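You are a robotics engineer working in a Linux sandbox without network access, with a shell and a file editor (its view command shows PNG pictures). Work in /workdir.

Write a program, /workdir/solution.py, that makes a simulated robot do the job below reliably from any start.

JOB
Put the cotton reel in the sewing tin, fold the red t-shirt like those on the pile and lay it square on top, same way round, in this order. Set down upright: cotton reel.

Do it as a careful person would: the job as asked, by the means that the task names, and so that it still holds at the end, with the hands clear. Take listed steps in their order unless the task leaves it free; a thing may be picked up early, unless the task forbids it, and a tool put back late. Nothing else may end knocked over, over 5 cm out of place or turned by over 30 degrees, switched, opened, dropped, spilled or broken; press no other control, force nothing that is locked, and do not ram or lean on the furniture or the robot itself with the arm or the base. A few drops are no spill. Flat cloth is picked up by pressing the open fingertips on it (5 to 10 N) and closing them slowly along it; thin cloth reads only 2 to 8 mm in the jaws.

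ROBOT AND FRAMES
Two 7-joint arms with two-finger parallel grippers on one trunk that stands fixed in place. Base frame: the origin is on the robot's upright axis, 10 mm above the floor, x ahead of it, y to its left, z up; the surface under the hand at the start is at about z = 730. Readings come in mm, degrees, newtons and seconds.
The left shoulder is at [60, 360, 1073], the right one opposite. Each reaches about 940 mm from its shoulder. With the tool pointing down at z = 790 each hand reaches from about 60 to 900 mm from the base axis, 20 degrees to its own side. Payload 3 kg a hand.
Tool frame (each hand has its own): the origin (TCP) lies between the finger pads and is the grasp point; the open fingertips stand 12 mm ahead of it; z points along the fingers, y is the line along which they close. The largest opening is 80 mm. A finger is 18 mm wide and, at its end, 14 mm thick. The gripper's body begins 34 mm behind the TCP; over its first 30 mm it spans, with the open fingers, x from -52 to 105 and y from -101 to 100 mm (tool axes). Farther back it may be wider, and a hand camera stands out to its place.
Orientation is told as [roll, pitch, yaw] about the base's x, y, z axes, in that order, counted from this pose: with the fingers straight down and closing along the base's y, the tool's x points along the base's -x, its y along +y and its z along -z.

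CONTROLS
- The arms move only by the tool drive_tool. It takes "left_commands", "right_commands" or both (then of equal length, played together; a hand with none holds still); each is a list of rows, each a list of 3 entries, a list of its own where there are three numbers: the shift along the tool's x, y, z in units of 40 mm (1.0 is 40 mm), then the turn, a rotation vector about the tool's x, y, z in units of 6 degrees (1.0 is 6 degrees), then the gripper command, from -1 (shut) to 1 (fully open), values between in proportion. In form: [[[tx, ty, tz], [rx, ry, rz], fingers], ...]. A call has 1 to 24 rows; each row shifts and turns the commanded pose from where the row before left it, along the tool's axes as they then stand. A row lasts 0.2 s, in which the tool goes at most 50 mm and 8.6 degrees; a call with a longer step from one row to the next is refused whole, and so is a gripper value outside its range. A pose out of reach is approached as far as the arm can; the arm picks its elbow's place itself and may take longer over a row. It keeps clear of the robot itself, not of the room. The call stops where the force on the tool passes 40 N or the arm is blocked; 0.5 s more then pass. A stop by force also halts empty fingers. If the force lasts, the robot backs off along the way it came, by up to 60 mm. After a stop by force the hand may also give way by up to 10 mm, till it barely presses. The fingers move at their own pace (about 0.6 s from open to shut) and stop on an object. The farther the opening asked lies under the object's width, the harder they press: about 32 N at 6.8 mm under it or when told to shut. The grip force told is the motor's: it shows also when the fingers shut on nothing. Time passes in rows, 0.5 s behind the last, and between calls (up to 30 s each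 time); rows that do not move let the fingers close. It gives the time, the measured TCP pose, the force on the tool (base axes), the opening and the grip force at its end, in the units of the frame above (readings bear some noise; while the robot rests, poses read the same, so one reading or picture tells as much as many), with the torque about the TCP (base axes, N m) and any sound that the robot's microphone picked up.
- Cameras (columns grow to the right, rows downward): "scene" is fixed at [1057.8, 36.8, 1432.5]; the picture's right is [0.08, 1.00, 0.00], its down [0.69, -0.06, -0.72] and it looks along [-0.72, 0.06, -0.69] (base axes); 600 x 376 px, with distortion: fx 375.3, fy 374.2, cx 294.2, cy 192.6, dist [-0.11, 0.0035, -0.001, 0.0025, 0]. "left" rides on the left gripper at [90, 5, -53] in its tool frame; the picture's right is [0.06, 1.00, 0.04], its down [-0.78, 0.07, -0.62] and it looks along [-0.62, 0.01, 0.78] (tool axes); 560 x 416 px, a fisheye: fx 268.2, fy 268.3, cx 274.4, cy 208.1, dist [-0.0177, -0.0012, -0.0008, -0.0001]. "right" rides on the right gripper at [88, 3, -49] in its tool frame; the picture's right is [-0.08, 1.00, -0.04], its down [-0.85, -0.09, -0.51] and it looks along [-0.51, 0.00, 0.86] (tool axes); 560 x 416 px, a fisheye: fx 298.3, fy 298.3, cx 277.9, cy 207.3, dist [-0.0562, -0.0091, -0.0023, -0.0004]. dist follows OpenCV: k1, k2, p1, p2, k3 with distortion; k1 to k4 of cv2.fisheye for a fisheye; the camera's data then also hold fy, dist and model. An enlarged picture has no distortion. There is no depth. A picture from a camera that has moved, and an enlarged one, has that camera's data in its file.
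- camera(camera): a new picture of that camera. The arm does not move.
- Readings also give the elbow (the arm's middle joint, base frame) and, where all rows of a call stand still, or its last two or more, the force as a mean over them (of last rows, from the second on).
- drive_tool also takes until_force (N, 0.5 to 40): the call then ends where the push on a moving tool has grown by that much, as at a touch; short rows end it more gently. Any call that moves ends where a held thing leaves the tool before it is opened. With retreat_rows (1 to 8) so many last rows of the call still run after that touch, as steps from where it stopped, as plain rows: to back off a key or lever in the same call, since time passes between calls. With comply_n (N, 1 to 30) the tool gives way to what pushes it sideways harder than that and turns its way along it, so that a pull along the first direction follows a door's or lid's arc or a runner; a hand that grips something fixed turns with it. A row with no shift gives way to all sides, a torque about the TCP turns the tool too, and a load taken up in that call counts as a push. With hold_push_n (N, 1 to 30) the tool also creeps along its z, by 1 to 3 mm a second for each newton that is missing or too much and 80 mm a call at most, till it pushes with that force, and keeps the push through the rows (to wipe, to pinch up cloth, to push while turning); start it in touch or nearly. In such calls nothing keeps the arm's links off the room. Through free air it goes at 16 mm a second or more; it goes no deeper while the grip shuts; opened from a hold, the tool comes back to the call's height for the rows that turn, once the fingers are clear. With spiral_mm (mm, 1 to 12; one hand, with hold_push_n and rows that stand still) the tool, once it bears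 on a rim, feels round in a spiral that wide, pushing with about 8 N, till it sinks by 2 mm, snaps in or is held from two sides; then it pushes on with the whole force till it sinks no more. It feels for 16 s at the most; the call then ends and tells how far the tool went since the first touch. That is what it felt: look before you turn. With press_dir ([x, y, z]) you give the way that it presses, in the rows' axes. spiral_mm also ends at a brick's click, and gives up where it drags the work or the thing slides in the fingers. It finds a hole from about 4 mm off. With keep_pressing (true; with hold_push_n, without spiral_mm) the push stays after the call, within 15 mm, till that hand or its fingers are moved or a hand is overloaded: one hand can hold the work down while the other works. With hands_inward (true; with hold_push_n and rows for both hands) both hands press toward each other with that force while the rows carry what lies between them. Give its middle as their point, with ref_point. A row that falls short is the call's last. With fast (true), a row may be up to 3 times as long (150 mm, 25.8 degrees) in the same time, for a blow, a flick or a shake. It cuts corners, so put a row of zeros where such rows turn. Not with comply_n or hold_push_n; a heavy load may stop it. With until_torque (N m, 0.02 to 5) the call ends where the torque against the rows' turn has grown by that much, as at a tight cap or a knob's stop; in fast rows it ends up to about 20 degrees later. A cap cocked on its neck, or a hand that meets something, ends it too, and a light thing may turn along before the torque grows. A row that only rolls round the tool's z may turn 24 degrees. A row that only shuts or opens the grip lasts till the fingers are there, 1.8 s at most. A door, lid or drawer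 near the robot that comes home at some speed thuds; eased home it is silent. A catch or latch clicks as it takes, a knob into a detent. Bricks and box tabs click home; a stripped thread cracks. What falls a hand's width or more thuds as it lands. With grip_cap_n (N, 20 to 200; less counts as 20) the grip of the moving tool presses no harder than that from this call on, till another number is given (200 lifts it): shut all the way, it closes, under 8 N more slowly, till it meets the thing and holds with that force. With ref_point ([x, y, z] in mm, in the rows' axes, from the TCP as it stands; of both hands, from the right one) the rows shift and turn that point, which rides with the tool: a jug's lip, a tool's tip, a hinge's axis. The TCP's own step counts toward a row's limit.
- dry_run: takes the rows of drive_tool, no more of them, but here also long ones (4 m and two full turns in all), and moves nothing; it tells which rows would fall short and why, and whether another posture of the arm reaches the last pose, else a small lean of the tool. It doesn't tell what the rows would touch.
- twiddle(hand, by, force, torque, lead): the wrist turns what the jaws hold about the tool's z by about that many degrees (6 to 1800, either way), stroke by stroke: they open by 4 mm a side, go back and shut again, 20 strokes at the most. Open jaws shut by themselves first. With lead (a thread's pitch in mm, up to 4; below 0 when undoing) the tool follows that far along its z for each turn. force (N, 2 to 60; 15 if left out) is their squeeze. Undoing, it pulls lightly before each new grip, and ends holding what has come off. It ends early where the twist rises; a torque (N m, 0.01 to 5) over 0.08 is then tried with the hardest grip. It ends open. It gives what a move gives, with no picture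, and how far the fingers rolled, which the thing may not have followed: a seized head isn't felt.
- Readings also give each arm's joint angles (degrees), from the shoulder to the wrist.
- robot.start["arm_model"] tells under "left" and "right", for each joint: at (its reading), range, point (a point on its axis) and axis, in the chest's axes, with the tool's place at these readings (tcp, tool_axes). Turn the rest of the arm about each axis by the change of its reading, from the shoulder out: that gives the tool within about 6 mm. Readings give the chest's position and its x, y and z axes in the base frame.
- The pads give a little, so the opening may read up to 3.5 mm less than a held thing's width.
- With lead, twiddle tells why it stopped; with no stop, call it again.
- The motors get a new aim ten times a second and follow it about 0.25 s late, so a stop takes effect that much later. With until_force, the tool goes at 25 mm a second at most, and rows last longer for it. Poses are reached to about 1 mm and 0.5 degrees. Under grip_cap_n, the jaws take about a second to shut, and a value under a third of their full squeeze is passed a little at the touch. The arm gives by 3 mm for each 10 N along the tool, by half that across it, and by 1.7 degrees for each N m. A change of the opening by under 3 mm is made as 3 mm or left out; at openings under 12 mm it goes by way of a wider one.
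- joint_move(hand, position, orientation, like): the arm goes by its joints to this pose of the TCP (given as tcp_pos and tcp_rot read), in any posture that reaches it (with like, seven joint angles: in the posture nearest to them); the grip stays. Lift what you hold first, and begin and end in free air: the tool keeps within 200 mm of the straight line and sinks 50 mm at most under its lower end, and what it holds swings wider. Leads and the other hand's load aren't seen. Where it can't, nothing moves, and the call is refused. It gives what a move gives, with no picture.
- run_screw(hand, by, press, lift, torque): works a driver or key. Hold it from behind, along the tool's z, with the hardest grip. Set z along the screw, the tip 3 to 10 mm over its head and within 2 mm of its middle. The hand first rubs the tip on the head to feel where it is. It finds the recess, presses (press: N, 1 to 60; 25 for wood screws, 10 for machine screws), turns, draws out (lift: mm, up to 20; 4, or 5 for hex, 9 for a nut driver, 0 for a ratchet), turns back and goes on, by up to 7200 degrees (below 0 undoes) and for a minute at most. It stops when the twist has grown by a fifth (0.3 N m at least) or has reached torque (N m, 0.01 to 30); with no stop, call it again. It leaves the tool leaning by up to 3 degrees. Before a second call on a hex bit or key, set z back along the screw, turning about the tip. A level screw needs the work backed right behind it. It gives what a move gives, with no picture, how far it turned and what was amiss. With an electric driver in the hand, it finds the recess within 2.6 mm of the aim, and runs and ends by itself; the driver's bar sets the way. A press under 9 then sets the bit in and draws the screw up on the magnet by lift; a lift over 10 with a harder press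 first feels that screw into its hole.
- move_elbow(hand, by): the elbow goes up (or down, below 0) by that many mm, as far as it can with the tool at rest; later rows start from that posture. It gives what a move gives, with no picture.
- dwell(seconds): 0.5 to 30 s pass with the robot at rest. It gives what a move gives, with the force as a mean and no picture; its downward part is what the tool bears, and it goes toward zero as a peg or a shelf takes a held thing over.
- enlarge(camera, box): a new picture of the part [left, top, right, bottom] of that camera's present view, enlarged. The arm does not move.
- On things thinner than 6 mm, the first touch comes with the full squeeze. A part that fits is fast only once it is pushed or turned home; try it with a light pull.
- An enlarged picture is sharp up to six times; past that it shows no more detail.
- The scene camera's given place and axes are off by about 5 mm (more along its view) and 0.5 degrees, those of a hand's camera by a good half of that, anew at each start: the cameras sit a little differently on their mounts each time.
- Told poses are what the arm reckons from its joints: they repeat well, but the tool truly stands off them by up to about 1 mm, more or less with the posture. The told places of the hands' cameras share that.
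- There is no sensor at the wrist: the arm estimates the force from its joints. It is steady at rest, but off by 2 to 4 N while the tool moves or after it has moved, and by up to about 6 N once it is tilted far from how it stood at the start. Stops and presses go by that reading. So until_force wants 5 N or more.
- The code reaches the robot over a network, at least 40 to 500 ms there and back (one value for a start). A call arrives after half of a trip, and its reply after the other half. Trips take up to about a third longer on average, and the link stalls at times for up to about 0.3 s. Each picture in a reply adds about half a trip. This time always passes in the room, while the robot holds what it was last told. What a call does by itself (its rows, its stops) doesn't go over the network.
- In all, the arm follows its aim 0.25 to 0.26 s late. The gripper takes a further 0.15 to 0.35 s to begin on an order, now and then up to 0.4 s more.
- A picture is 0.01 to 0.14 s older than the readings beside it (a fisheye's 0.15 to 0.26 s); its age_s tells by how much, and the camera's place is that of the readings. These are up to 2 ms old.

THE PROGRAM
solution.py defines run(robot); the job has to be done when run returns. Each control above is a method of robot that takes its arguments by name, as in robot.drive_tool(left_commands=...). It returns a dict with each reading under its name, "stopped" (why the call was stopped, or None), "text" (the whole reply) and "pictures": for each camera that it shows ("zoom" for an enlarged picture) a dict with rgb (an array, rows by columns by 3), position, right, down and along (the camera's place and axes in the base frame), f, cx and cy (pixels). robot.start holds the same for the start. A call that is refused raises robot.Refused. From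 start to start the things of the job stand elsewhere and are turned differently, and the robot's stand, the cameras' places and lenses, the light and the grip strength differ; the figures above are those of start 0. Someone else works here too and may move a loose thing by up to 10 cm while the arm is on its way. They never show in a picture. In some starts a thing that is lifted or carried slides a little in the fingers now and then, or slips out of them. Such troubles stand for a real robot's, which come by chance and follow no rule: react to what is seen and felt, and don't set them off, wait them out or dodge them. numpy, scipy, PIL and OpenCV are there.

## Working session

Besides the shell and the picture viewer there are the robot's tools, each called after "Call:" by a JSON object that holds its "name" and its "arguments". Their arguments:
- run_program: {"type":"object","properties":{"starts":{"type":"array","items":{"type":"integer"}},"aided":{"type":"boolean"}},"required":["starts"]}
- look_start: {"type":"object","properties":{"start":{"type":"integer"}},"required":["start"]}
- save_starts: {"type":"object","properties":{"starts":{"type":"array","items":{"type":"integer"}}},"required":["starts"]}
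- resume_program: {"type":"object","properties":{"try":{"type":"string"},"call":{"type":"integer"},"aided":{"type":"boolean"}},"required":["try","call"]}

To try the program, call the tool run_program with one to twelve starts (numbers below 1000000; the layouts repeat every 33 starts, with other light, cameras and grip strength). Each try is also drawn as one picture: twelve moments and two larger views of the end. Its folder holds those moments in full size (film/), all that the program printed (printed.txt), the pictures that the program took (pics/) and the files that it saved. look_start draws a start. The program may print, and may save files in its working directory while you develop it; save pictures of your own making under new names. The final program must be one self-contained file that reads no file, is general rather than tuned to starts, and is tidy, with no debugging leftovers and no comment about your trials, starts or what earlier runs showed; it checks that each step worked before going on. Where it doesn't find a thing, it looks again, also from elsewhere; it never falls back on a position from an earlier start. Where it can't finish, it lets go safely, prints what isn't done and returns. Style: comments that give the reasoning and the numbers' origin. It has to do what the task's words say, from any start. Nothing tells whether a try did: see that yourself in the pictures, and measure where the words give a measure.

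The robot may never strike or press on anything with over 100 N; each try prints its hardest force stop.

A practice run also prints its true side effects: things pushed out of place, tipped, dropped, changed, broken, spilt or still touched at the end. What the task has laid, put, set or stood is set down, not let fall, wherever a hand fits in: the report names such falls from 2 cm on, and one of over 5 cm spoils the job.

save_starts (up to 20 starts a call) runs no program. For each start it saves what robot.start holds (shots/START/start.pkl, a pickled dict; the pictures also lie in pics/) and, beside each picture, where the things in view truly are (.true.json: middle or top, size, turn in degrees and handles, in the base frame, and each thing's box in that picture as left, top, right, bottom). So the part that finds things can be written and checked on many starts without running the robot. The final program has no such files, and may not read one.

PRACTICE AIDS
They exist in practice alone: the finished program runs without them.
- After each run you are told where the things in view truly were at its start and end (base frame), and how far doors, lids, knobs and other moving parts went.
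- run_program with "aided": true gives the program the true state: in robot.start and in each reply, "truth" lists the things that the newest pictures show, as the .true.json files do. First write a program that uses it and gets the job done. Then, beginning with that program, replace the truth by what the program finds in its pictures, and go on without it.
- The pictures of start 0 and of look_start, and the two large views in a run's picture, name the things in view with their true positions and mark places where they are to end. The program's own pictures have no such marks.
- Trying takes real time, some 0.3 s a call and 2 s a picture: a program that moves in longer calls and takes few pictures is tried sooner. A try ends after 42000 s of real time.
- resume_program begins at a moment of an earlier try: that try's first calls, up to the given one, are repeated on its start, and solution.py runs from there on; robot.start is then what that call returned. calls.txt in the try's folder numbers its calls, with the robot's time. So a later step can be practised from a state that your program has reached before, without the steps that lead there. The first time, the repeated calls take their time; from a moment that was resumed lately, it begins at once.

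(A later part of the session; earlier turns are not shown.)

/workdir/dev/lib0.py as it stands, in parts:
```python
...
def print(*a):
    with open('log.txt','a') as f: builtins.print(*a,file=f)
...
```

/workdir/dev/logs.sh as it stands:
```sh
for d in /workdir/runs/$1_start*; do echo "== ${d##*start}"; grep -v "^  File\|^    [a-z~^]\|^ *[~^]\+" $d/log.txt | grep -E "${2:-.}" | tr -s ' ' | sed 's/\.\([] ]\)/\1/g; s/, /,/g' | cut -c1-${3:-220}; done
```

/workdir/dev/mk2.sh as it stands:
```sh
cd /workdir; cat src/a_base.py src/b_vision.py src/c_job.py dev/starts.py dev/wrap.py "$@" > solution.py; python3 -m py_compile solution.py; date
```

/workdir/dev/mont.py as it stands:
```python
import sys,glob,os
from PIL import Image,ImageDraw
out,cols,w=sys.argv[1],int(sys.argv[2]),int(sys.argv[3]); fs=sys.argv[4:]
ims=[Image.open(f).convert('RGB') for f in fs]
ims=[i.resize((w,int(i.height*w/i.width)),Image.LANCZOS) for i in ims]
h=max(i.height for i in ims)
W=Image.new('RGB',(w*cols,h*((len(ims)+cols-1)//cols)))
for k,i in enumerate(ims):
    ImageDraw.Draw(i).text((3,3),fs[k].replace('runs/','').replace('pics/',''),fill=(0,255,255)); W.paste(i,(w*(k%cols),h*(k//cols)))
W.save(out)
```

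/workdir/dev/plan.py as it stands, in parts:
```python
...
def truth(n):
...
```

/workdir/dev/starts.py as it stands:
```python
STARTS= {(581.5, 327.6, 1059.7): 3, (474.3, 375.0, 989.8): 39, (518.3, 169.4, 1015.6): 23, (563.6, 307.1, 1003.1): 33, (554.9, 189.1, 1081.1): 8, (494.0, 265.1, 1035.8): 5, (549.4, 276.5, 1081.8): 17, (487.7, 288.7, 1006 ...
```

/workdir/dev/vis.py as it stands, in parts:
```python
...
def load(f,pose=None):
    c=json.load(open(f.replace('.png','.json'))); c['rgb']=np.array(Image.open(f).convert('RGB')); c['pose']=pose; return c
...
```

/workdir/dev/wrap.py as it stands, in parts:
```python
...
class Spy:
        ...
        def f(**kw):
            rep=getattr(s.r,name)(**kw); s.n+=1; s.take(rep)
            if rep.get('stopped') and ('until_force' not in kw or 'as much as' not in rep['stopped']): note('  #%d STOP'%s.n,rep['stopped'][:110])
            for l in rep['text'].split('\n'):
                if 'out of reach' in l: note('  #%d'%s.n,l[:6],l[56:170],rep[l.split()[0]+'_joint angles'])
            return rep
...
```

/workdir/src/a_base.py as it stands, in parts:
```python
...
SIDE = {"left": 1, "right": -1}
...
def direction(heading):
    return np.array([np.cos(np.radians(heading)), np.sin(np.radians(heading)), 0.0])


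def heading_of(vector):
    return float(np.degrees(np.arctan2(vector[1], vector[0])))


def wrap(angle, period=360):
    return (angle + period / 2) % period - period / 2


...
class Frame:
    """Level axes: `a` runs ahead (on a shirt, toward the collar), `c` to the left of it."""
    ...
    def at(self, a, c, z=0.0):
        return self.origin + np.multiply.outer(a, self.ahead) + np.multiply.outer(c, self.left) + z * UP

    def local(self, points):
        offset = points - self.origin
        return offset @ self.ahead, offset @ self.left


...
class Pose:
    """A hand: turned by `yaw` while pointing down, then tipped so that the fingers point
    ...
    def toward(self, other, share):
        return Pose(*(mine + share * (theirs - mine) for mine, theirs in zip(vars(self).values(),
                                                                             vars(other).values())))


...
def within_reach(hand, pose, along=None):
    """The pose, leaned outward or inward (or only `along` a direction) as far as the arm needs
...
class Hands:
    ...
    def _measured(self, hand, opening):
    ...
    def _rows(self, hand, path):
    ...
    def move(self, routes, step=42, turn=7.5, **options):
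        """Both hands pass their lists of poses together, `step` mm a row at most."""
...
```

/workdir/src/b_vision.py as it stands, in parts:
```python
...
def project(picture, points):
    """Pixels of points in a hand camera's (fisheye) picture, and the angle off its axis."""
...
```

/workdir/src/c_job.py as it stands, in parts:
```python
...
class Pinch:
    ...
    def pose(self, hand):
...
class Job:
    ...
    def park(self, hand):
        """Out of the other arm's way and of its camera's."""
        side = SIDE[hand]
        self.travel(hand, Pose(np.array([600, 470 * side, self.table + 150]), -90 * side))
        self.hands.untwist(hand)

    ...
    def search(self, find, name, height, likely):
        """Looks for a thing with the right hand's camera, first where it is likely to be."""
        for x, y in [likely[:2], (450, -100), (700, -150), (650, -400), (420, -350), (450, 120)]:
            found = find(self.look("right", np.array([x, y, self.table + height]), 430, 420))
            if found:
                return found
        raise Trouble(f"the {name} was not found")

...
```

View /tmp/a.png

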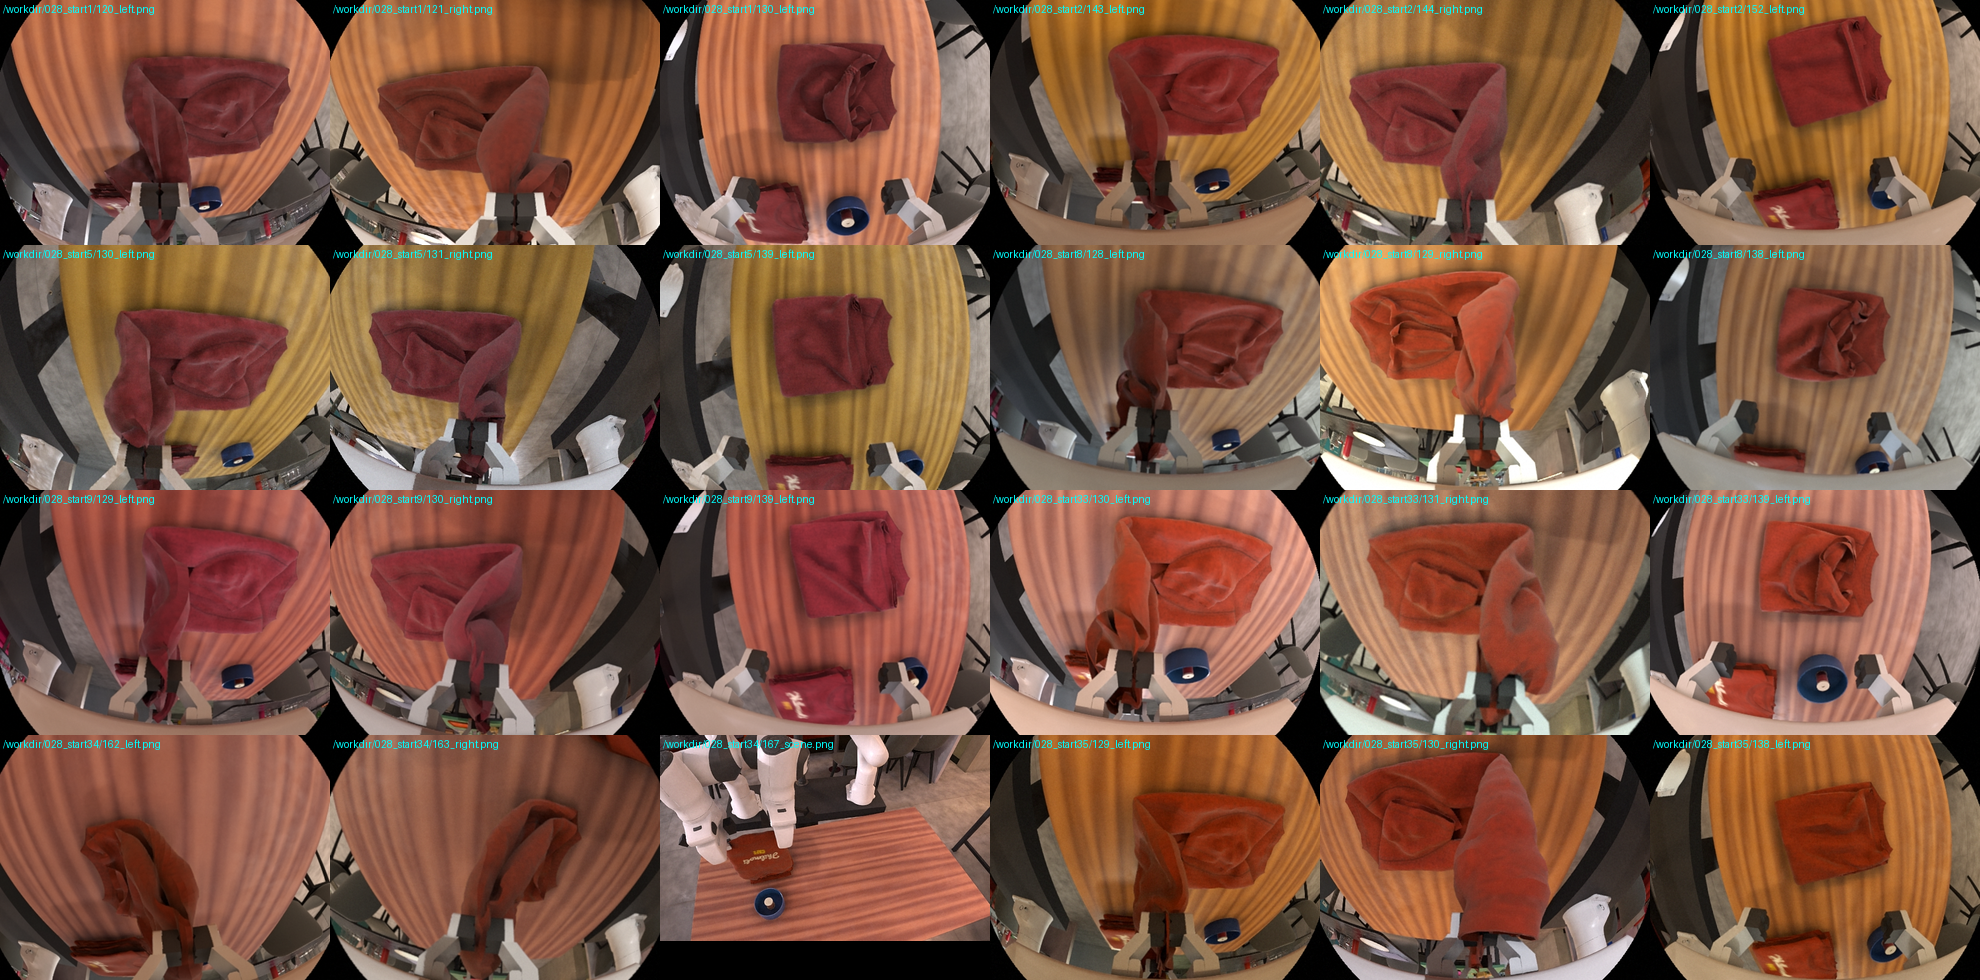

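```bash
cd /workdir && cat > dev/ends.sh <<'E'
# ends.sh run cols width starts...
r=$1; c=$2; w=$3; shift 3; fs=""
for s in "$@"; do d=runs/${r}_start$s/pics; fs="$fs $(ls $d/*_right.png | tail -1) $(ls $d/*_zoom.png | tail -1)"; done
python3 dev/mont.py /tmp/a.png $c $w $fs
E
fs=""; for s in 34 35 2; do d=runs/028_start$s/pics; z=($(ls $d/*_zoom.png)); r=$(ls $d/*_right.png | tail -1); fs="$fs ${z[0]} $r ${z[1]}"; done;  python3 dev/mont.py /tmp/a.png 3 520 $fs $(ls runs/028_start6/pics/*t.png | tail -2) $(ls runs/028_start3/film/* | sed -n 9p); bash dev/logs.sh 028 "close_on|shut" 100 | awk '/^==/{p=($2==34||$2==35||$2==2||$2==9)} p' | grep -v shut
```

```text
== 2
#44-48 t101 close_on l w2.5 g20 z15 r w2.5 g19 z14
#69-73 t168 close_on l w2.8 g19 z15 r w0.0 g13 z14
#76-80 t180 close_on r w0.0 g17 z14
#83-87 t193 close_on r w2.5 g21 z14
#110-112 t253 close_on l w4.5 g21 z15 r w4.5 g21 z15
#136-140 t316 close_on l w0.0 g16 z18 r w3.2 g20 z17
#143-145 t326 close_on l w5.0 g15 z20
== 34
#44-48 t122 close_on l w2.4 g36 z15 r w2.2 g28 z14
#71-75 t198 close_on l w2.4 g36 z14 r w1.5 g30 z13
#87-91 t244 close_on l w0.0 g28 z16 r w0.0 g18 z17
#96-100 t267 close_on l w2.2 g27 z17 r w2.2 g26 z16
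#125-127 t336 close_on l w7.8 g21 z18 r w6.6 g21 z18
== 35
#44-48 t103 close_on l w2.4 g33 z14 r w2.3 g26 z14
#69-73 t166 close_on l w2.5 g35 z14 r w1.9 g35 z15
#96-100 t230 close_on l w3.0 g34 z16 r w4.1 g36 z15
#124-126 t286 close_on l w6.5 g18 z18 r w7.4 g18 z20
== 9
#44-48 t103 close_on l w2.4 g31 z14 r w4.2 g15 z13
#69-73 t170 close_on l w2.4 g37 z14 r w2.1 g34 z14
#95-99 t235 close_on l w3.5 g41 z16 r w6.3 g20 z15
#133-135 t307 close_on l w0.0 g32 z19 r w4.2 g40 z15
#138-140 t316 close_on l w4.2 g41 z17
```

View /tmp/a.png

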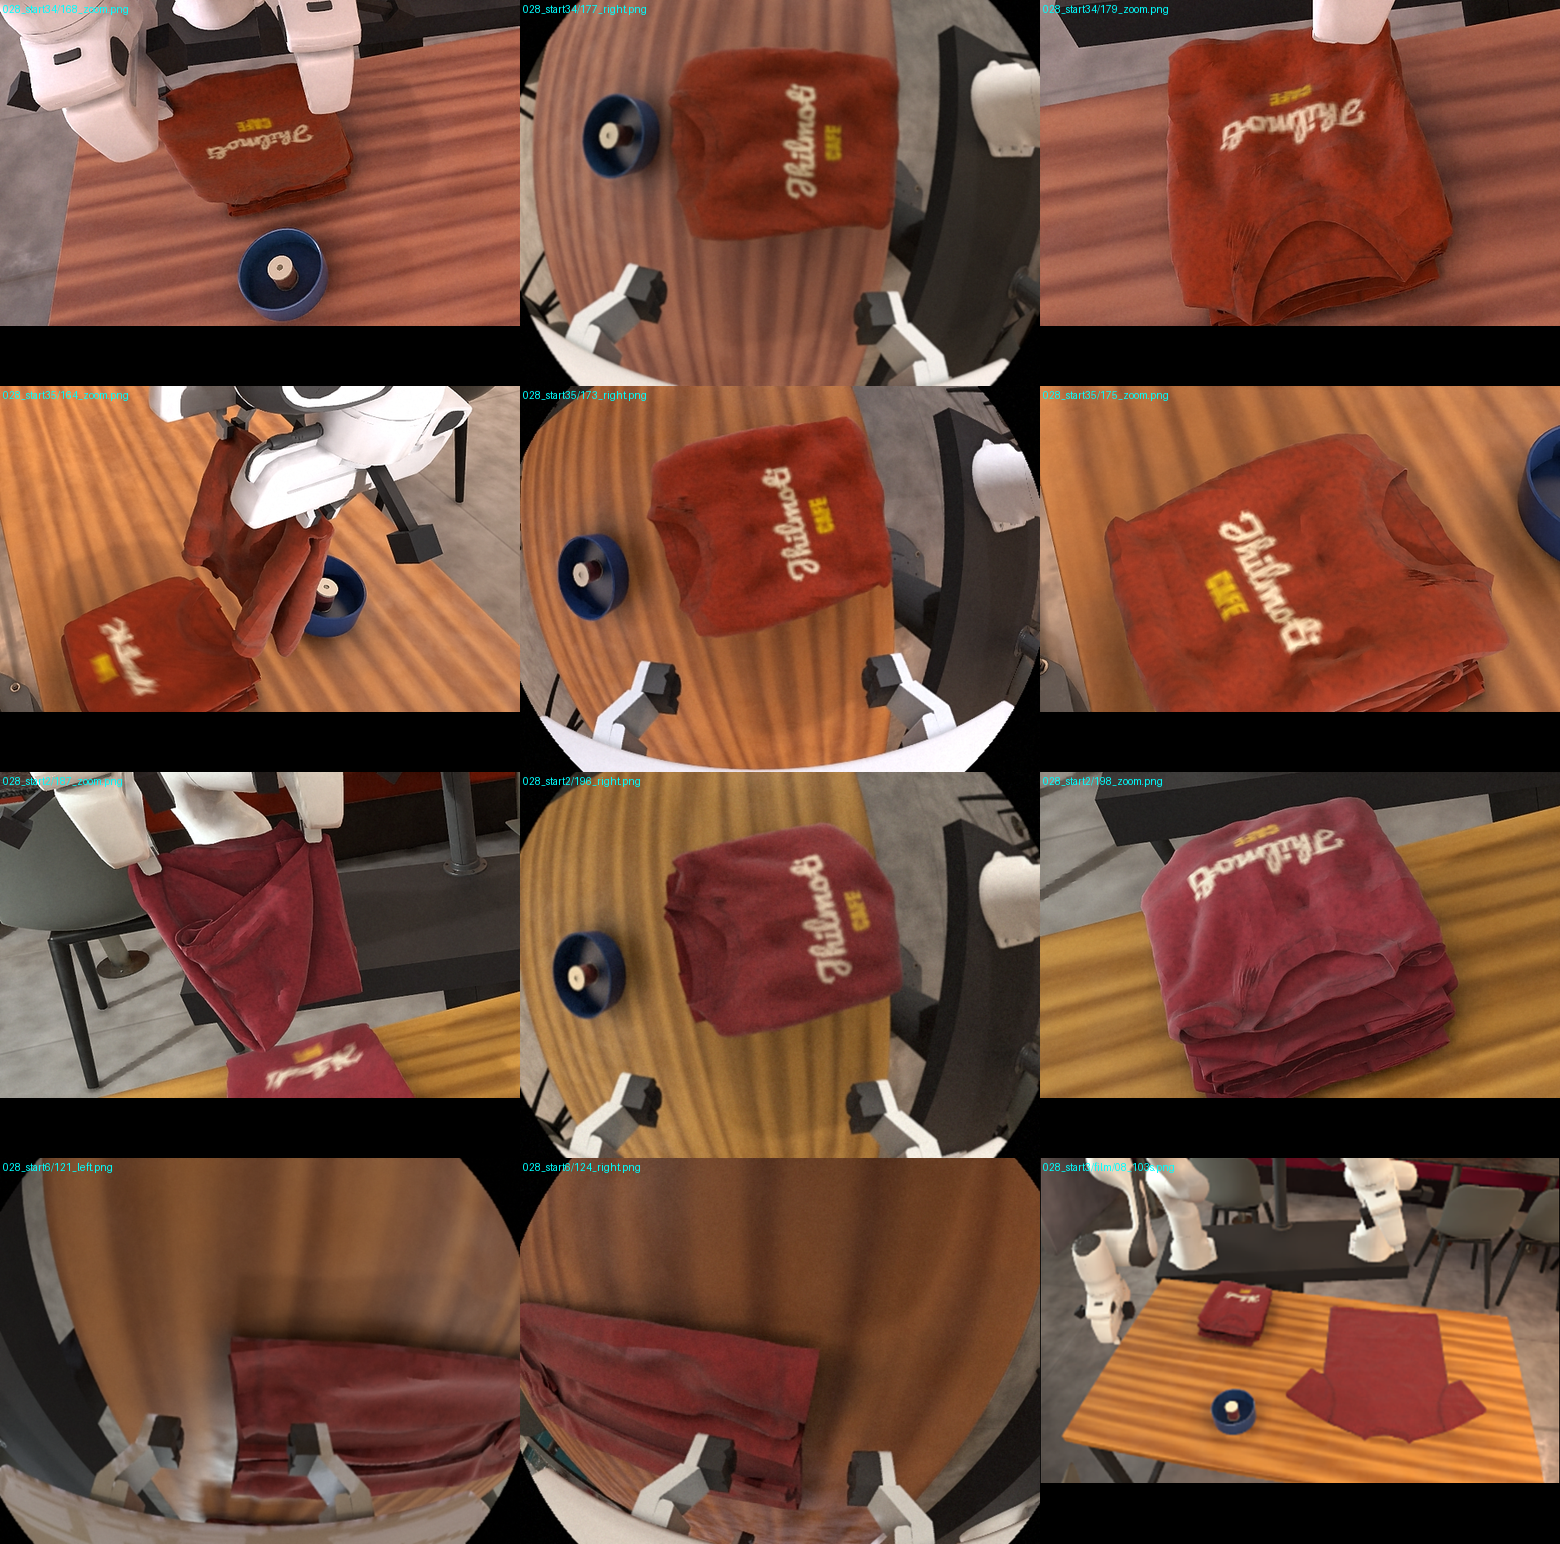

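```bash
cd /workdir && cat > /tmp/c.py <<'E'
import glob,json,re,numpy as np,cv2,sys
src=''.join(open('/workdir/src/'+f).read() for f in ('a_base.py','b_vision.py')); exec(src)
from PIL import Image,ImageDraw
def ortho(f,F,L,W,cell):
    p=json.load(open(f[:-3]+'json')); p=p.get('camera',p) if isinstance(p.get('camera'),dict) else p
    a,c=np.meshgrid(np.arange(L/2,-L/2,-cell),np.arange(W/2,-W/2,-cell),indexing='ij')
    u,v,_=project(p,F.at(a,c)); im=cv2.remap(np.array(Image.open(f).convert('RGB')),u.astype('f'),v.astype('f'),cv2.INTER_CUBIC)
    return np.clip(im*(190/np.percentile(im[...,0],90)),0,255).astype('uint8')
rows=[[],[]]
for d in sorted(glob.glob('/workdir/runs/028_*')):
    log=open(d+'/log.txt').read(); pics=sorted(glob.glob(d+'/pics/*_left.png'))
    for k,(name,h,L) in enumerate([('see_strip',450,520),('see_packet',380,300)]):
        m=re.search(name+r' \[(.*?)\] h(\S+)',log)
        if not m: continue
        o=np.array(m.group(1).split(),float); hd=wrap(float(m.group(2)),180)
        c=[f for f in pics if abs(json.load(open(f[:-3]+'json'))['position'][2]-o[2]-h)<12]
        im=Image.fromarray(ortho(c[0] if k==0 else [f for f in c if int(f[-12:-9])>50][0],Frame(o,hd),L,270,1.4)); ImageDraw.Draw(im).text((2,2),d[-7:],fill='cyan'); rows[k].append(im)
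W=193; o=Image.new('RGB',(W*len(rows[0]),372+215))
for k,r in enumerate(rows):
    for i,im in enumerate(r): o.paste(im,(i*W,372*k))
o.save('/tmp/a.png')
E
python3 /tmp/c.py
```

```text
(no output)
```

View /tmp/a.png

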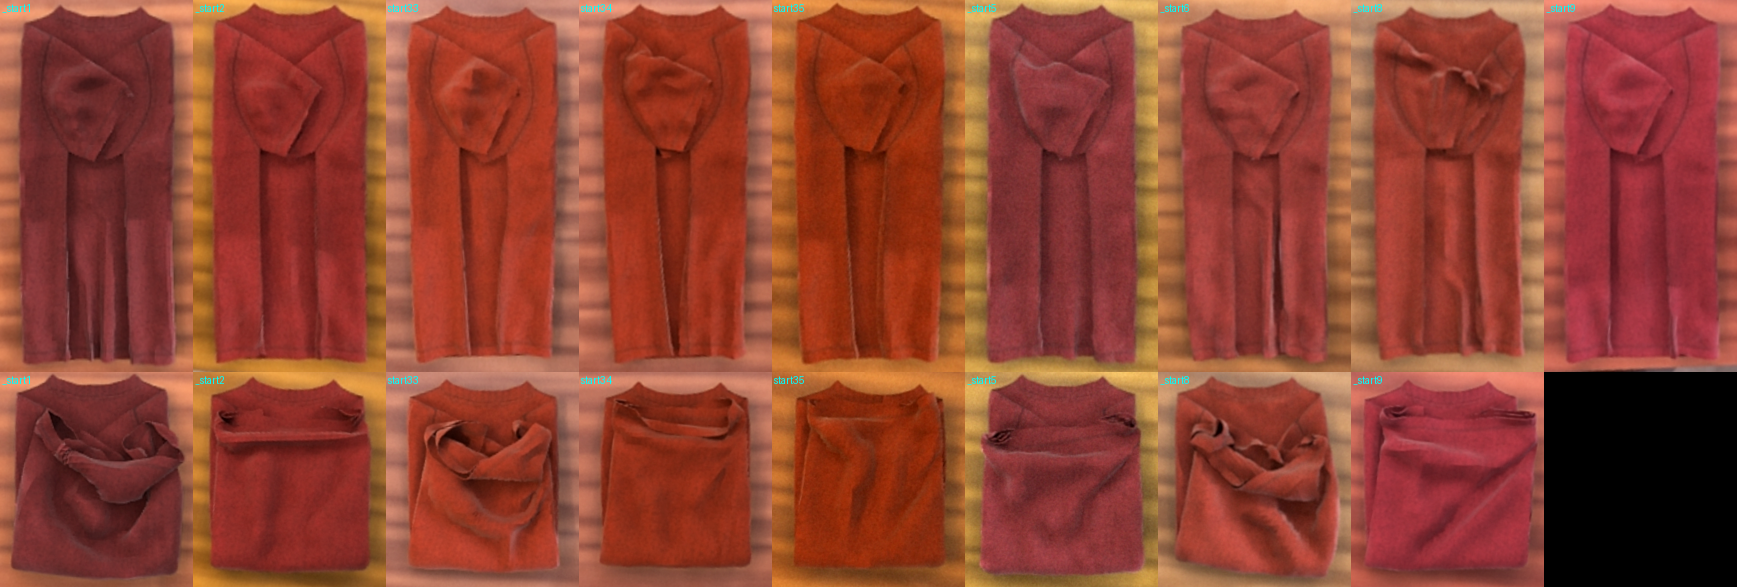

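```bash
cd /workdir && cat > dev/ortho.py <<'E'
import glob,json,re,numpy as np,cv2,sys
src=''.join(open('/workdir/src/'+f).read() for f in ('a_base.py','b_vision.py')); exec(src)
from PIL import Image,ImageDraw
def cam(f): return json.load(open(f[:-3]+'json'))
def ortho(f,F,L,W,cell,tag=''):
    a,c=np.meshgrid(np.arange(L/2,-L/2,-cell),np.arange(W/2,-W/2,-cell),indexing='ij')
    u,v,_=project(cam(f),F.at(a,c)); im=cv2.remap(np.array(Image.open(f).convert('RGB')),u.astype('f'),v.astype('f'),cv2.INTER_CUBIC)
    im=Image.fromarray(np.clip(im*(200/np.percentile(im[...,0],90)),0,255).astype('uint8')); ImageDraw.Draw(im).text((2,2),tag,fill='cyan'); return im
def sheet(ims,cols,out='/tmp/a.png'):
    w,h=max(i.width for i in ims),max(i.height for i in ims); o=Image.new('RGB',(w*cols,h*-(-len(ims)//cols)))
    for k,i in enumerate(ims): o.paste(i,(k%cols*w,k//cols*h))
    o.save(out)
E
bash dev/logs.sh 028 "see_shirt|slide|close_on|shut" 100 | awk '/^==/{p=($2==8||$2==5)} p' | awk '/^==/{n=0} n++<10'
python3 - <<'E'
exec(open('/workdir/dev/ortho.py').read())
ims=[]
for s in (8,5,34,1):
    d='/workdir/runs/028_start%d'%s; ms=re.findall(r'see_shirt \[(.*?)\] (\S+)',open(d+'/log.txt').read()); o=np.array(ms[-1][0].split(),float); F=Frame(o,float(ms[-1][1]))
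    c=[f for f in sorted(glob.glob(d+'/pics/*_left.png')) if abs(cam(f)['position'][2]-o[2]-544)<8]
    ims.append(ortho(c[-1],Frame(F.at(245,0),F.heading),540,600,1.5,str(s)))
for s in (4,11,17,21,22,24,18,12):
    d='/workdir/runs/017_start%d'%s; f=sorted(glob.glob(d+'/pics/*_left.png')); f=[x for x in f if '000_' not in x][0]
    import pickle; t=pickle.load(open(d+'/truth.pkl','rb'))['red t-shirt']; n=np.array(t['neck'],float); o=np.array(t['own_corners'],float)
    h=heading_of(o[1]-o[0])-90 if abs(np.linalg.norm(o[1]-o[0])-364)<12 else heading_of(o[2]-o[3])-90
    F=Frame(n-486*direction(h),h); print(s,np.c_[np.array(F.local(o)).T,o[:,2]-n[2]].round().astype(int).tolist(),t['top_z']-n[2],t['lies_open'])
    ims.append(ortho(f,Frame(F.at(245,0),h),540,600,1.5,str(s)))
sheet(ims,4)
E
```

```text
== 5
#36-39 t82 see_shirt [398 230 732] 7.8
 shut 2.9/13 3.3/7 lean 14 3
#44-48 t107 close_on l w2.2 g29 z16 r w2.0 g40 z14
#51-55 t125 see_shirt [395 237 732] 7.0
#55-62 t145 slide [ -0 -165 0]
#62-66 t156 see_shirt [394 80 732] 8.4
 shut 2.9/13 2.2/16 lean 3 3
#70-74 t174 close_on l w2.4 g30 z14 r w2.2 g15 z13
#82-88 t209 slide [ 0 85 0]
== 8
#36-39 t95 see_shirt [336 207 740] -0.2
 shut 3.1/5 2.8/4 lean 3 3
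#44-48 t119 close_on l w2.5 g30 z14 r w2.5 g28 z14
#51-55 t138 see_shirt [336 200 740] -0.1
#55-62 t159 slide [ -0 -65 0]
#62-66 t172 see_shirt [334 152 740] 2.8
 shut 3.1/6 2.2/30 lean 3 3
#71-75 t196 close_on l w2.5 g26 z14 r w2.2 g30 z13
 shut 0.0/23 4.7/5 lean 4 4
4 [[5, -178, 0], [5, 184, 0], [393, 276, 1], [341, -216, 1]] 30.0 1.0
11 [[4, -179, 0], [4, 184, 0], [392, 276, 0], [338, -163, 31]] 33.0 1.0
17 [[5, -186, 0], [5, 178, 0], [395, 148, 23], [393, -274, 0]] 34.0 1.0
21 [[172, -67, 16], [3, 180, 2], [390, 274, 1], [390, -274, 1]] 31.0 0.98
22 [[8, -184, 0], [8, 182, 1], [403, 262, 0], [397, -273, 1]] 17.0 1.0
24 [[13, -181, 1], [13, 185, 1], [405, 270, 1], [404, -267, 0]] 14.0 1.0
18 [[2, -183, 0], [2, 182, 1], [389, 275, 1], [389, -275, 1]] 6.0 1.0
12 [[2, -184, 0], [2, 181, 1], [388, 274, 1], [390, -274, 1]] 6.0 1.0
```

View /tmp/a.png

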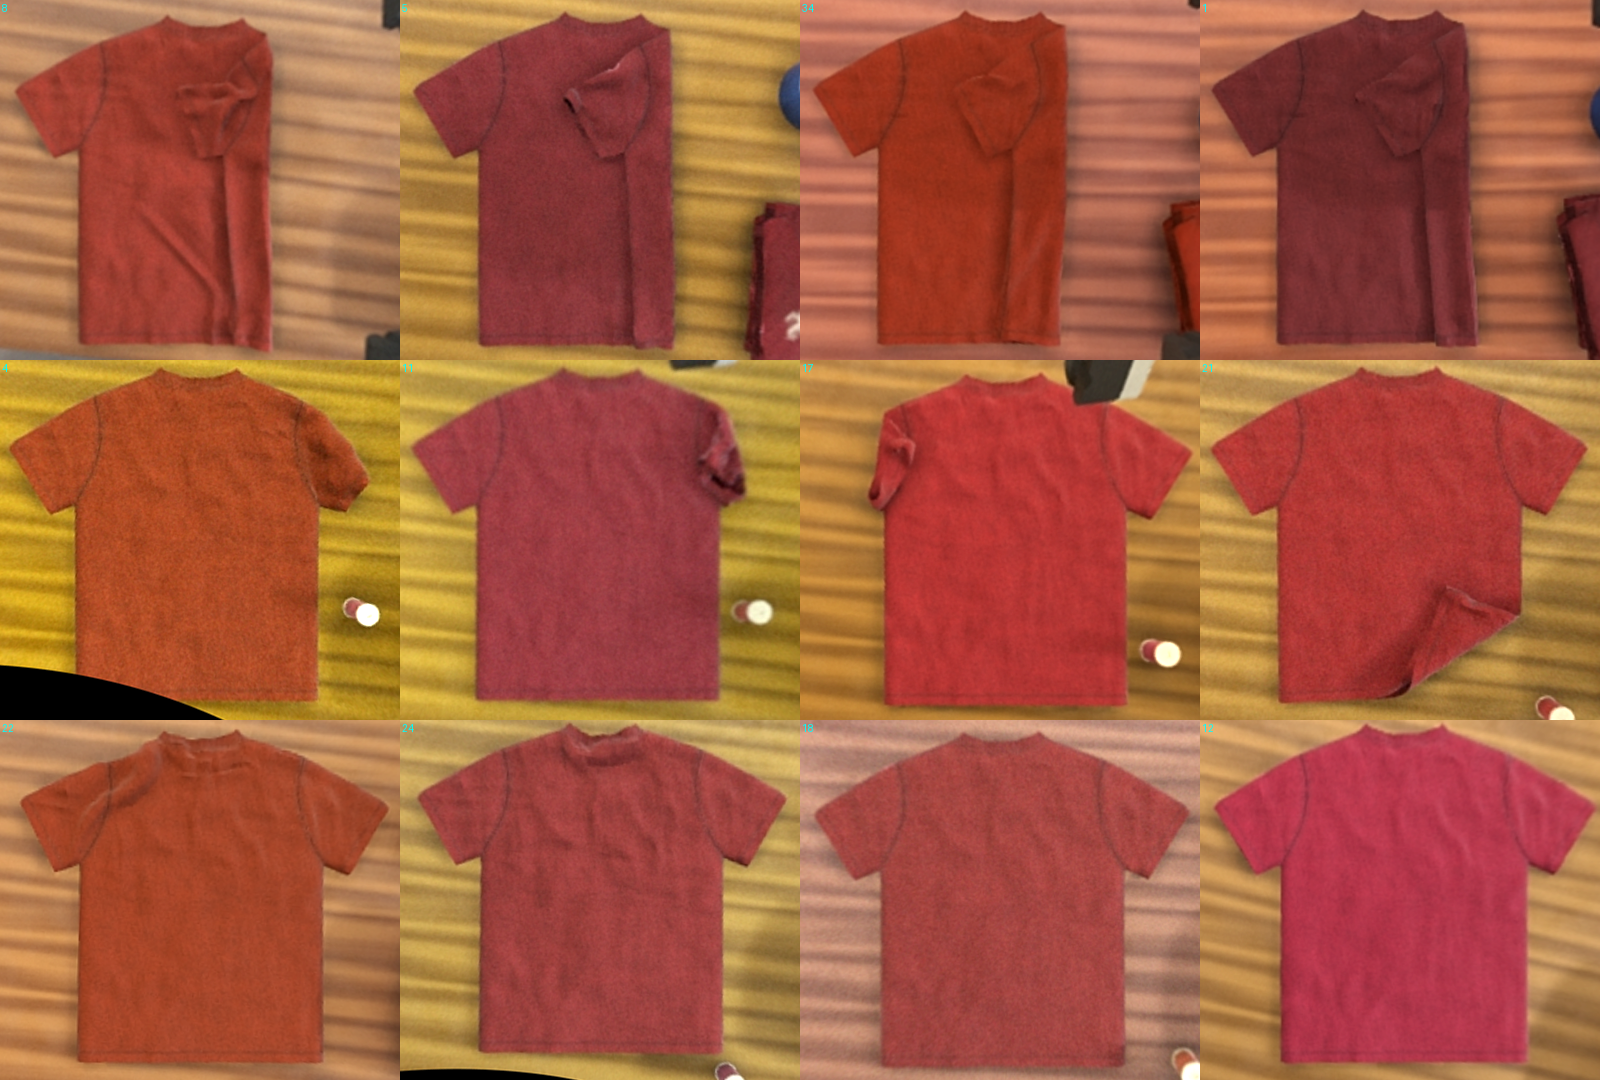

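```bash
cd /workdir && cat > dev/m_gap.py <<'E'
@guarded
def run(job):
    H=job.hands; job.table=740
    job.park('right'); job.park('left')
    for (x,y) in [(300,170),(450,100),(450,300),(700,150),(600,300),(330,-120),(290,-390),(620,-300),(560,-120)]:
      for z,apart in ((20,0),(300,0),(20,10)):
        out=[]
        for h in (-20,-10,0,10,20):
            F=Frame(np.array([x,y,740.]),h); gaps=list(range(260,100,-10))
            rows={}
            for hand,s in SIDE.items():
                ps=[within_reach(hand,Pose(F.at(0,s*g/2,z),h-90*s,0,-s*apart*F.left),F.ahead) for g in [330]+gaps]
                rows[hand+'_commands']=H._rows(hand,[within_reach(hand,H.pose[hand].toward(ps[0],k/6)) for k in range(1,6)]+ps)
            t=H.robot.r.dry_run(**rows)['text']
            m=[int(r) for r in re.findall(r'row (\d+): the arm would meet',t)]
            out.append(([999]*6+gaps)[min(m)-1]+10 if m else 0)
            if (x,y,z,h,apart)==(300,170,20,0,0): print(t[:500])
        print(x,y,z,apart,out)
E
bash dev/mk2.sh dev/m_gap.py
```

```text
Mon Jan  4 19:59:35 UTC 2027
```

Call:
{"name": "run_program", "arguments": {"starts": [0], "aided": true}}

```text
start 0: the program ran to its end; ended at 19 s after 137 calls; force stops 0; side effects: none; picture: runs/029_start0/film.png
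truly, at the start (base frame, mm): cotton reel middle [302.0, 78.0, 756.0], turned 178.0 degrees; sewing tin top [670.0, -136.0, 735.0], turned -11.0 degrees; red t-shirt middle [649.0, 250.0, 733.0], its own corners (two of the hem, then the upper outer ends) [[392.0, 64.0, 732.0], [387.0, 428.0, 733.0], [772.0, 527.0, 733.0], [781.0, -22.0, 733.0]], the middle of its top edge [873.0, 254.0, 732.0], 100% lying open; sewing tin middle [670.0, -136.0, 757.0], turned -11.0 degrees; folded red t-shirt middle [434.0, -210.0, 782.0], turned -91.0 degrees; folded red t-shirt middle [432.0, -209.0, 761.0], turned -90.0 degrees; folded red t-shirt middle [437.0, -217.0, 741.0], turned -93.0 degrees
truly, at the end (base frame, mm): cotton reel middle [302.0, 78.0, 756.0], turned 178.0 degrees; sewing tin top [670.0, -136.0, 735.0], turned -11.0 degrees; red t-shirt middle [649.0, 250.0, 733.0], its own corners (two of the hem, then the upper outer ends) [[392.0, 64.0, 732.0], [387.0, 428.0, 733.0], [772.0, 527.0, 733.0], [781.0, -22.0, 733.0]], the middle of its top edge [873.0, 254.0, 732.0], 100% lying open; folded red t-shirt middle [434.0, -210.0, 782.0], turned -91.0 degrees; folded red t-shirt middle [432.0, -209.0, 761.0], turned -90.0 degrees; folded red t-shirt middle [437.0, -217.0, 741.0], turned -93.0 degrees; sewing tin middle [670.0, -136.0, 757.0], turned -11.0 degrees
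every row is in reach
300 170 20 0 [0, 0, 0, 0, 0]
300 170 300 0 [0, 0, 0, 0, 0]
300 170 20 10 [0, 0, 0, 0, 0]
450 100 20 0 [0, 0, 0, 0, 0]
450 100 300 0 [0, 0, 0, 0, 0]
450 100 20 10 [0, 0, 0, 0, 0]
450 300 20 0 [0, 0, 0, 0, 0]
450 300 300 0 [0, 0, 0, 0, 0]
450 300 20 10 [0, 0, 0, 0, 0]
700 150 20 0 [0, 0, 0, 0, 0]
700 150 300 0 [0, 0, 0, 0, 0]
700 150 20 10 [0, 0, 0, 0, 0]
600 300 20 0 [130, 0, 0, 0, 0]
600 300 300 0 [0, 0, 0, 0, 0]
600 300 20 10 [0, 0, 0, 0, 0]
330 -120 20 0 [120, 0, 0, 0, 0]
330 -120 300 0 [0, 0, 0, 0, 0]
330 -120 20 10 [0, 0, 0, 0, 0]
290 -390 20 0 [0, 0, 0, 190, 0]
290 -390 300 0 [0, 0, 0, 0, 1009]
290 -390 20 10 [130, 0, 140, 0, 0]
620 -300 20 0 [0, 150, 0, 0, 180]
620 -300 300 0 [0, 0, 180, 0, 0]
620 -300 20 10 [0, 0, 0, 120, 120]
560 -120 20 0 [0, 0, 0, 0, 0]
560 -120 300 0 [0, 0, 0, 0, 0]
560 -120 20 10 [0, 0, 0, 0, 0]
```

```bash
cd /workdir && cat > dev/m_gap.py <<'E'
import pickle
@guarded
def run(job):
    H=job.hands; job.table=740; n=STARTS[tuple(H.robot.start['left_tcp_pos'])]; data=[]
    for (x,y) in [[(300,170),(450,100),(450,300)],[(680,150),(330,-120),(560,-120)],[(300,-390),(600,-300),(400,-260)]][n]:
      for z,apart in ((130,0),(130,10),(330,0)):
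        out=[]
        job.park('right'); job.park('left')
        for h in (-20,-10,0,10,20):
            F=Frame(np.array([x,y,740.]),h)
            ps={hand:[within_reach(hand,Pose(F.at(0,s*g/2,z),h-90*s,0,-s*apart*F.left),F.ahead) for g in range(290,105,-10)] for hand,s in SIDE.items()}
            try: H.move({k:v[:1] for k,v in ps.items()})
            except Trouble: out.append('X')
            H.reading=H.robot.r.drive_tool(**{k+'_commands':H._rows(k,v) for k,v in ps.items()},fast=True)
            H.pose={k:H._measured(k,0) for k in SIDE}
            m=[int(r) for r in re.findall(r'row (\d+): the arm would meet',H.reading['text'])]
            out.append((310-10*min(m) if m else 0,int(np.linalg.norm(H.pose['left'].point-H.pose['right'].point))))
            data.append((x,y,z,apart,h,{k:v for k,v in H.reading.items() if k!='pictures'}))
        print(x,y,z,apart,*out)
    pickle.dump(data,open('gap.pkl','wb'))
E
bash dev/mk2.sh dev/m_gap.py
```

```text
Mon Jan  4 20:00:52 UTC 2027
```

Call:
{"name": "run_program", "arguments": {"starts": [0,1,2], "aided": true}}

```text
start 0: the program ran to its end; ended at 374 s after 113 calls; force stops 0; side effects: none; picture: runs/030_start0/film.png
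truly, at the start (base frame, mm): cotton reel middle [302.0, 78.0, 756.0], turned 178.0 degrees; sewing tin top [670.0, -136.0, 735.0], turned -11.0 degrees; red t-shirt middle [649.0, 250.0, 733.0], its own corners (two of the hem, then the upper outer ends) [[392.0, 64.0, 732.0], [387.0, 428.0, 733.0], [772.0, 527.0, 733.0], [781.0, -22.0, 733.0]], the middle of its top edge [873.0, 254.0, 732.0], 100% lying open; sewing tin middle [670.0, -136.0, 757.0], turned -11.0 degrees; folded red t-shirt middle [434.0, -210.0, 782.0], turned -91.0 degrees; folded red t-shirt middle [432.0, -209.0, 761.0], turned -90.0 degrees; folded red t-shirt middle [437.0, -217.0, 741.0], turned -93.0 degrees
truly, at the end (base frame, mm): cotton reel middle [302.0, 78.0, 756.0], turned 178.0 degrees; sewing tin top [670.0, -136.0, 735.0], turned -11.0 degrees; red t-shirt middle [649.0, 250.0, 733.0], its own corners (two of the hem, then the upper outer ends) [[392.0, 64.0, 732.0], [387.0, 428.0, 733.0], [772.0, 527.0, 733.0], [781.0, -22.0, 733.0]], the middle of its top edge [873.0, 254.0, 732.0], 100% lying open
300 170 130 0 (0, 109) (0, 109) (0, 109) (0, 108) (0, 109)
300 170 130 10 (0, 110) (0, 109) (0, 111) (0, 110) (0, 111)
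300 170 330 0 (0, 109) (0, 110) (0, 109) (0, 109) (0, 109)
450 100 130 0 (0, 110) (0, 109) (0, 109) (0, 109) (0, 110)
450 100 130 10 (0, 111) (0, 110) (0, 110) (0, 109) (0, 110)
450 100 330 0 (0, 110) (0, 109) (0, 109) (0, 109) (0, 109)
450 300 130 0 (0, 111) (0, 109) (0, 108) (0, 108) (0, 108)
450 300 130 10 (0, 109) (0, 110) (0, 110) (0, 110) (0, 110)
450 300 330 0 (0, 110) (0, 109) (0, 109) (0, 109) (0, 109)

start 1: the program ran to its end; ended at 416 s after 114 calls; force stops 0; side effects: none; picture: runs/030_start1/film.png
truly, at the start (base frame, mm): cotton reel middle [342.0, -21.0, 769.0], turned 152.0 degrees; sewing tin top [673.0, -219.0, 749.0], turned -19.0 degrees; red t-shirt middle [579.0, 242.0, 747.0], its own corners (two of the hem, then the upper outer ends) [[337.0, 36.0, 747.0], [303.0, 399.0, 748.0], [680.0, 527.0, 748.0], [730.0, -20.0, 748.0]], the middle of its top edge [802.0, 262.0, 747.0], 100% lying open; folded red t-shirt middle [440.0, -224.0, 797.0], turned -80.0 degrees; folded red t-shirt middle [441.0, -219.0, 776.0], turned -79.0 degrees; sewing tin middle [673.0, -219.0, 770.0], turned -19.0 degrees; folded red t-shirt middle [449.0, -226.0, 755.0], turned -82.0 degrees
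truly, at the end (base frame, mm): cotton reel middle [342.0, -21.0, 769.0], turned 152.0 degrees; sewing tin top [673.0, -219.0, 749.0], turned -19.0 degrees; red t-shirt middle [579.0, 242.0, 747.0], its own corners (two of the hem, then the upper outer ends) [[337.0, 36.0, 747.0], [303.0, 399.0, 748.0], [680.0, 527.0, 748.0], [730.0, -20.0, 748.0]], the middle of its top edge [802.0, 262.0, 747.0], 100% lying open; folded red t-shirt middle [440.0, -224.0, 797.0], turned -80.0 degrees; sewing tin middle [673.0, -219.0, 770.0], turned -19.0 degrees; folded red t-shirt middle [441.0, -219.0, 776.0], turned -79.0 degrees; folded red t-shirt middle [449.0, -226.0, 755.0], turned -82.0 degrees
680 150 130 0 (0, 110) (0, 110) (0, 110) (0, 109) (0, 109)
680 150 130 10 (0, 109) (0, 109) (0, 111) (0, 111) (0, 111)
680 150 330 0 (0, 110) (0, 109) (0, 111) (0, 110) (0, 108)
330 -120 130 0 (0, 109) (0, 109) (0, 108) (0, 109) (140, 133)
330 -120 130 10 (0, 111) (0, 110) (0, 110) (0, 109) (0, 111)
330 -120 330 0 (0, 110) (0, 111) (0, 109) (0, 109) (0, 109)
560 -120 130 0 (0, 107) (0, 110) (0, 110) (0, 108) (0, 108)
560 -120 130 10 (0, 110) (0, 110) (0, 110) (0, 109) (0, 109)
560 -120 330 0 (0, 110) (0, 108) (0, 109) (0, 109) (0, 110)

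start 2: the program ran to its end; ended at 48 s after 15 calls; force stops 0; side effects: none; picture: runs/030_start2/film.png
truly, at the start (base frame, mm): cotton reel middle [467.0, -39.0, 757.0], turned 13.0 degrees; sewing tin top [766.0, -201.0, 738.0], turned 34.0 degrees; red t-shirt middle [571.0, 245.0, 737.0], its own corners (two of the hem, then the upper outer ends) [[368.0, 1.0, 736.0], [272.0, 352.0, 737.0], [621.0, 543.0, 737.0], [766.0, 14.0, 737.0]], the middle of its top edge [787.0, 304.0, 736.0], 100% lying open; folded red t-shirt middle [491.0, -264.0, 786.0], turned -76.0 degrees; folded red t-shirt middle [491.0, -259.0, 765.0], turned -74.0 degrees; folded red t-shirt middle [500.0, -265.0, 745.0], turned -77.0 degrees; sewing tin middle [766.0, -201.0, 757.0], turned 34.0 degrees
truly, at the end (base frame, mm): cotton reel middle [467.0, -39.0, 757.0], turned 13.0 degrees; sewing tin top [766.0, -201.0, 738.0], turned 34.0 degrees; red t-shirt middle [571.0, 245.0, 737.0], its own corners (two of the hem, then the upper outer ends) [[368.0, 1.0, 736.0], [272.0, 352.0, 737.0], [621.0, 543.0, 737.0], [766.0, 14.0, 737.0]], the middle of its top edge [787.0, 304.0, 736.0], 100% lying open; folded red t-shirt middle [491.0, -264.0, 786.0], turned -76.0 degrees; folded red t-shirt middle [491.0, -259.0, 765.0], turned -74.0 degrees; folded red t-shirt middle [500.0, -265.0, 745.0], turned -77.0 degrees; sewing tin middle [766.0, -201.0, 757.0], turned 34.0 degrees
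300 -390 130 0 (0, 111) (120, 112) (0, 110) (0, 138) (0, 151)
```

```bash
cd /workdir && ls runs/028_start6/pics/*right.png | xargs -n1 basename | tr '\n' ' '; python3 - <<'E'
exec(open('/workdir/dev/ortho.py').read())
fs=sorted(glob.glob('/workdir/runs/028_start6/pics/*right.png'))
ims=[]
for f in (fs[1],fs[-2],fs[-1]):
    rgb=cv2.GaussianBlur(np.array(Image.open(f).convert('RGB'),'f'),(0,0),1); r,g,b=np.log(rgb+4).transpose(2,0,1)
    ims.append(Image.fromarray(rgb.astype('uint8')).resize((420,312)))
    for x in ((r-g)/1.5,(r-2*g+b+.5)/2): ims.append(Image.fromarray(cv2.applyColorMap(np.clip(x*255,0,255).astype('uint8'),cv2.COLORMAP_TURBO)[...,::-1]).resize((420,312)))
sheet(ims,3); print(cam(fs[-1]))
for y,x in ((190,250),(120,250),(200,320),(300,330)): print(rgb[y,x],(r-g)[y,x])
E
```

```text
000_right.png 014_right.png 022_right.png 025_right.png 027_right.png 031_right.png 033_right.png 038_right.png 046_right.png 057_right.png 093_right.png 124_right.png {'position': [356.0, 26.3, 837.9], 'right': [-0.9814, -0.0284, -0.1901], 'down': [-0.1348, 0.8067, 0.5754], 'along': [0.1369, 0.5902, -0.7955], 'f': 307.9, 'cx': 294.0, 'cy': 203.7, 'fy': 307.9, 'dist': [-0.0509, -0.0123, -0.0032, -0.0003], 'model': 'fisheye', 'age_s': 0.215}
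[55.62912  32.071705 18.424894] 0.502635
[89.73351  50.54493  30.061886] 0.54143095
[83.36634  46.477654 23.43979 ] 0.5485792
[76.116974 43.810875 26.361584] 0.5162344
```

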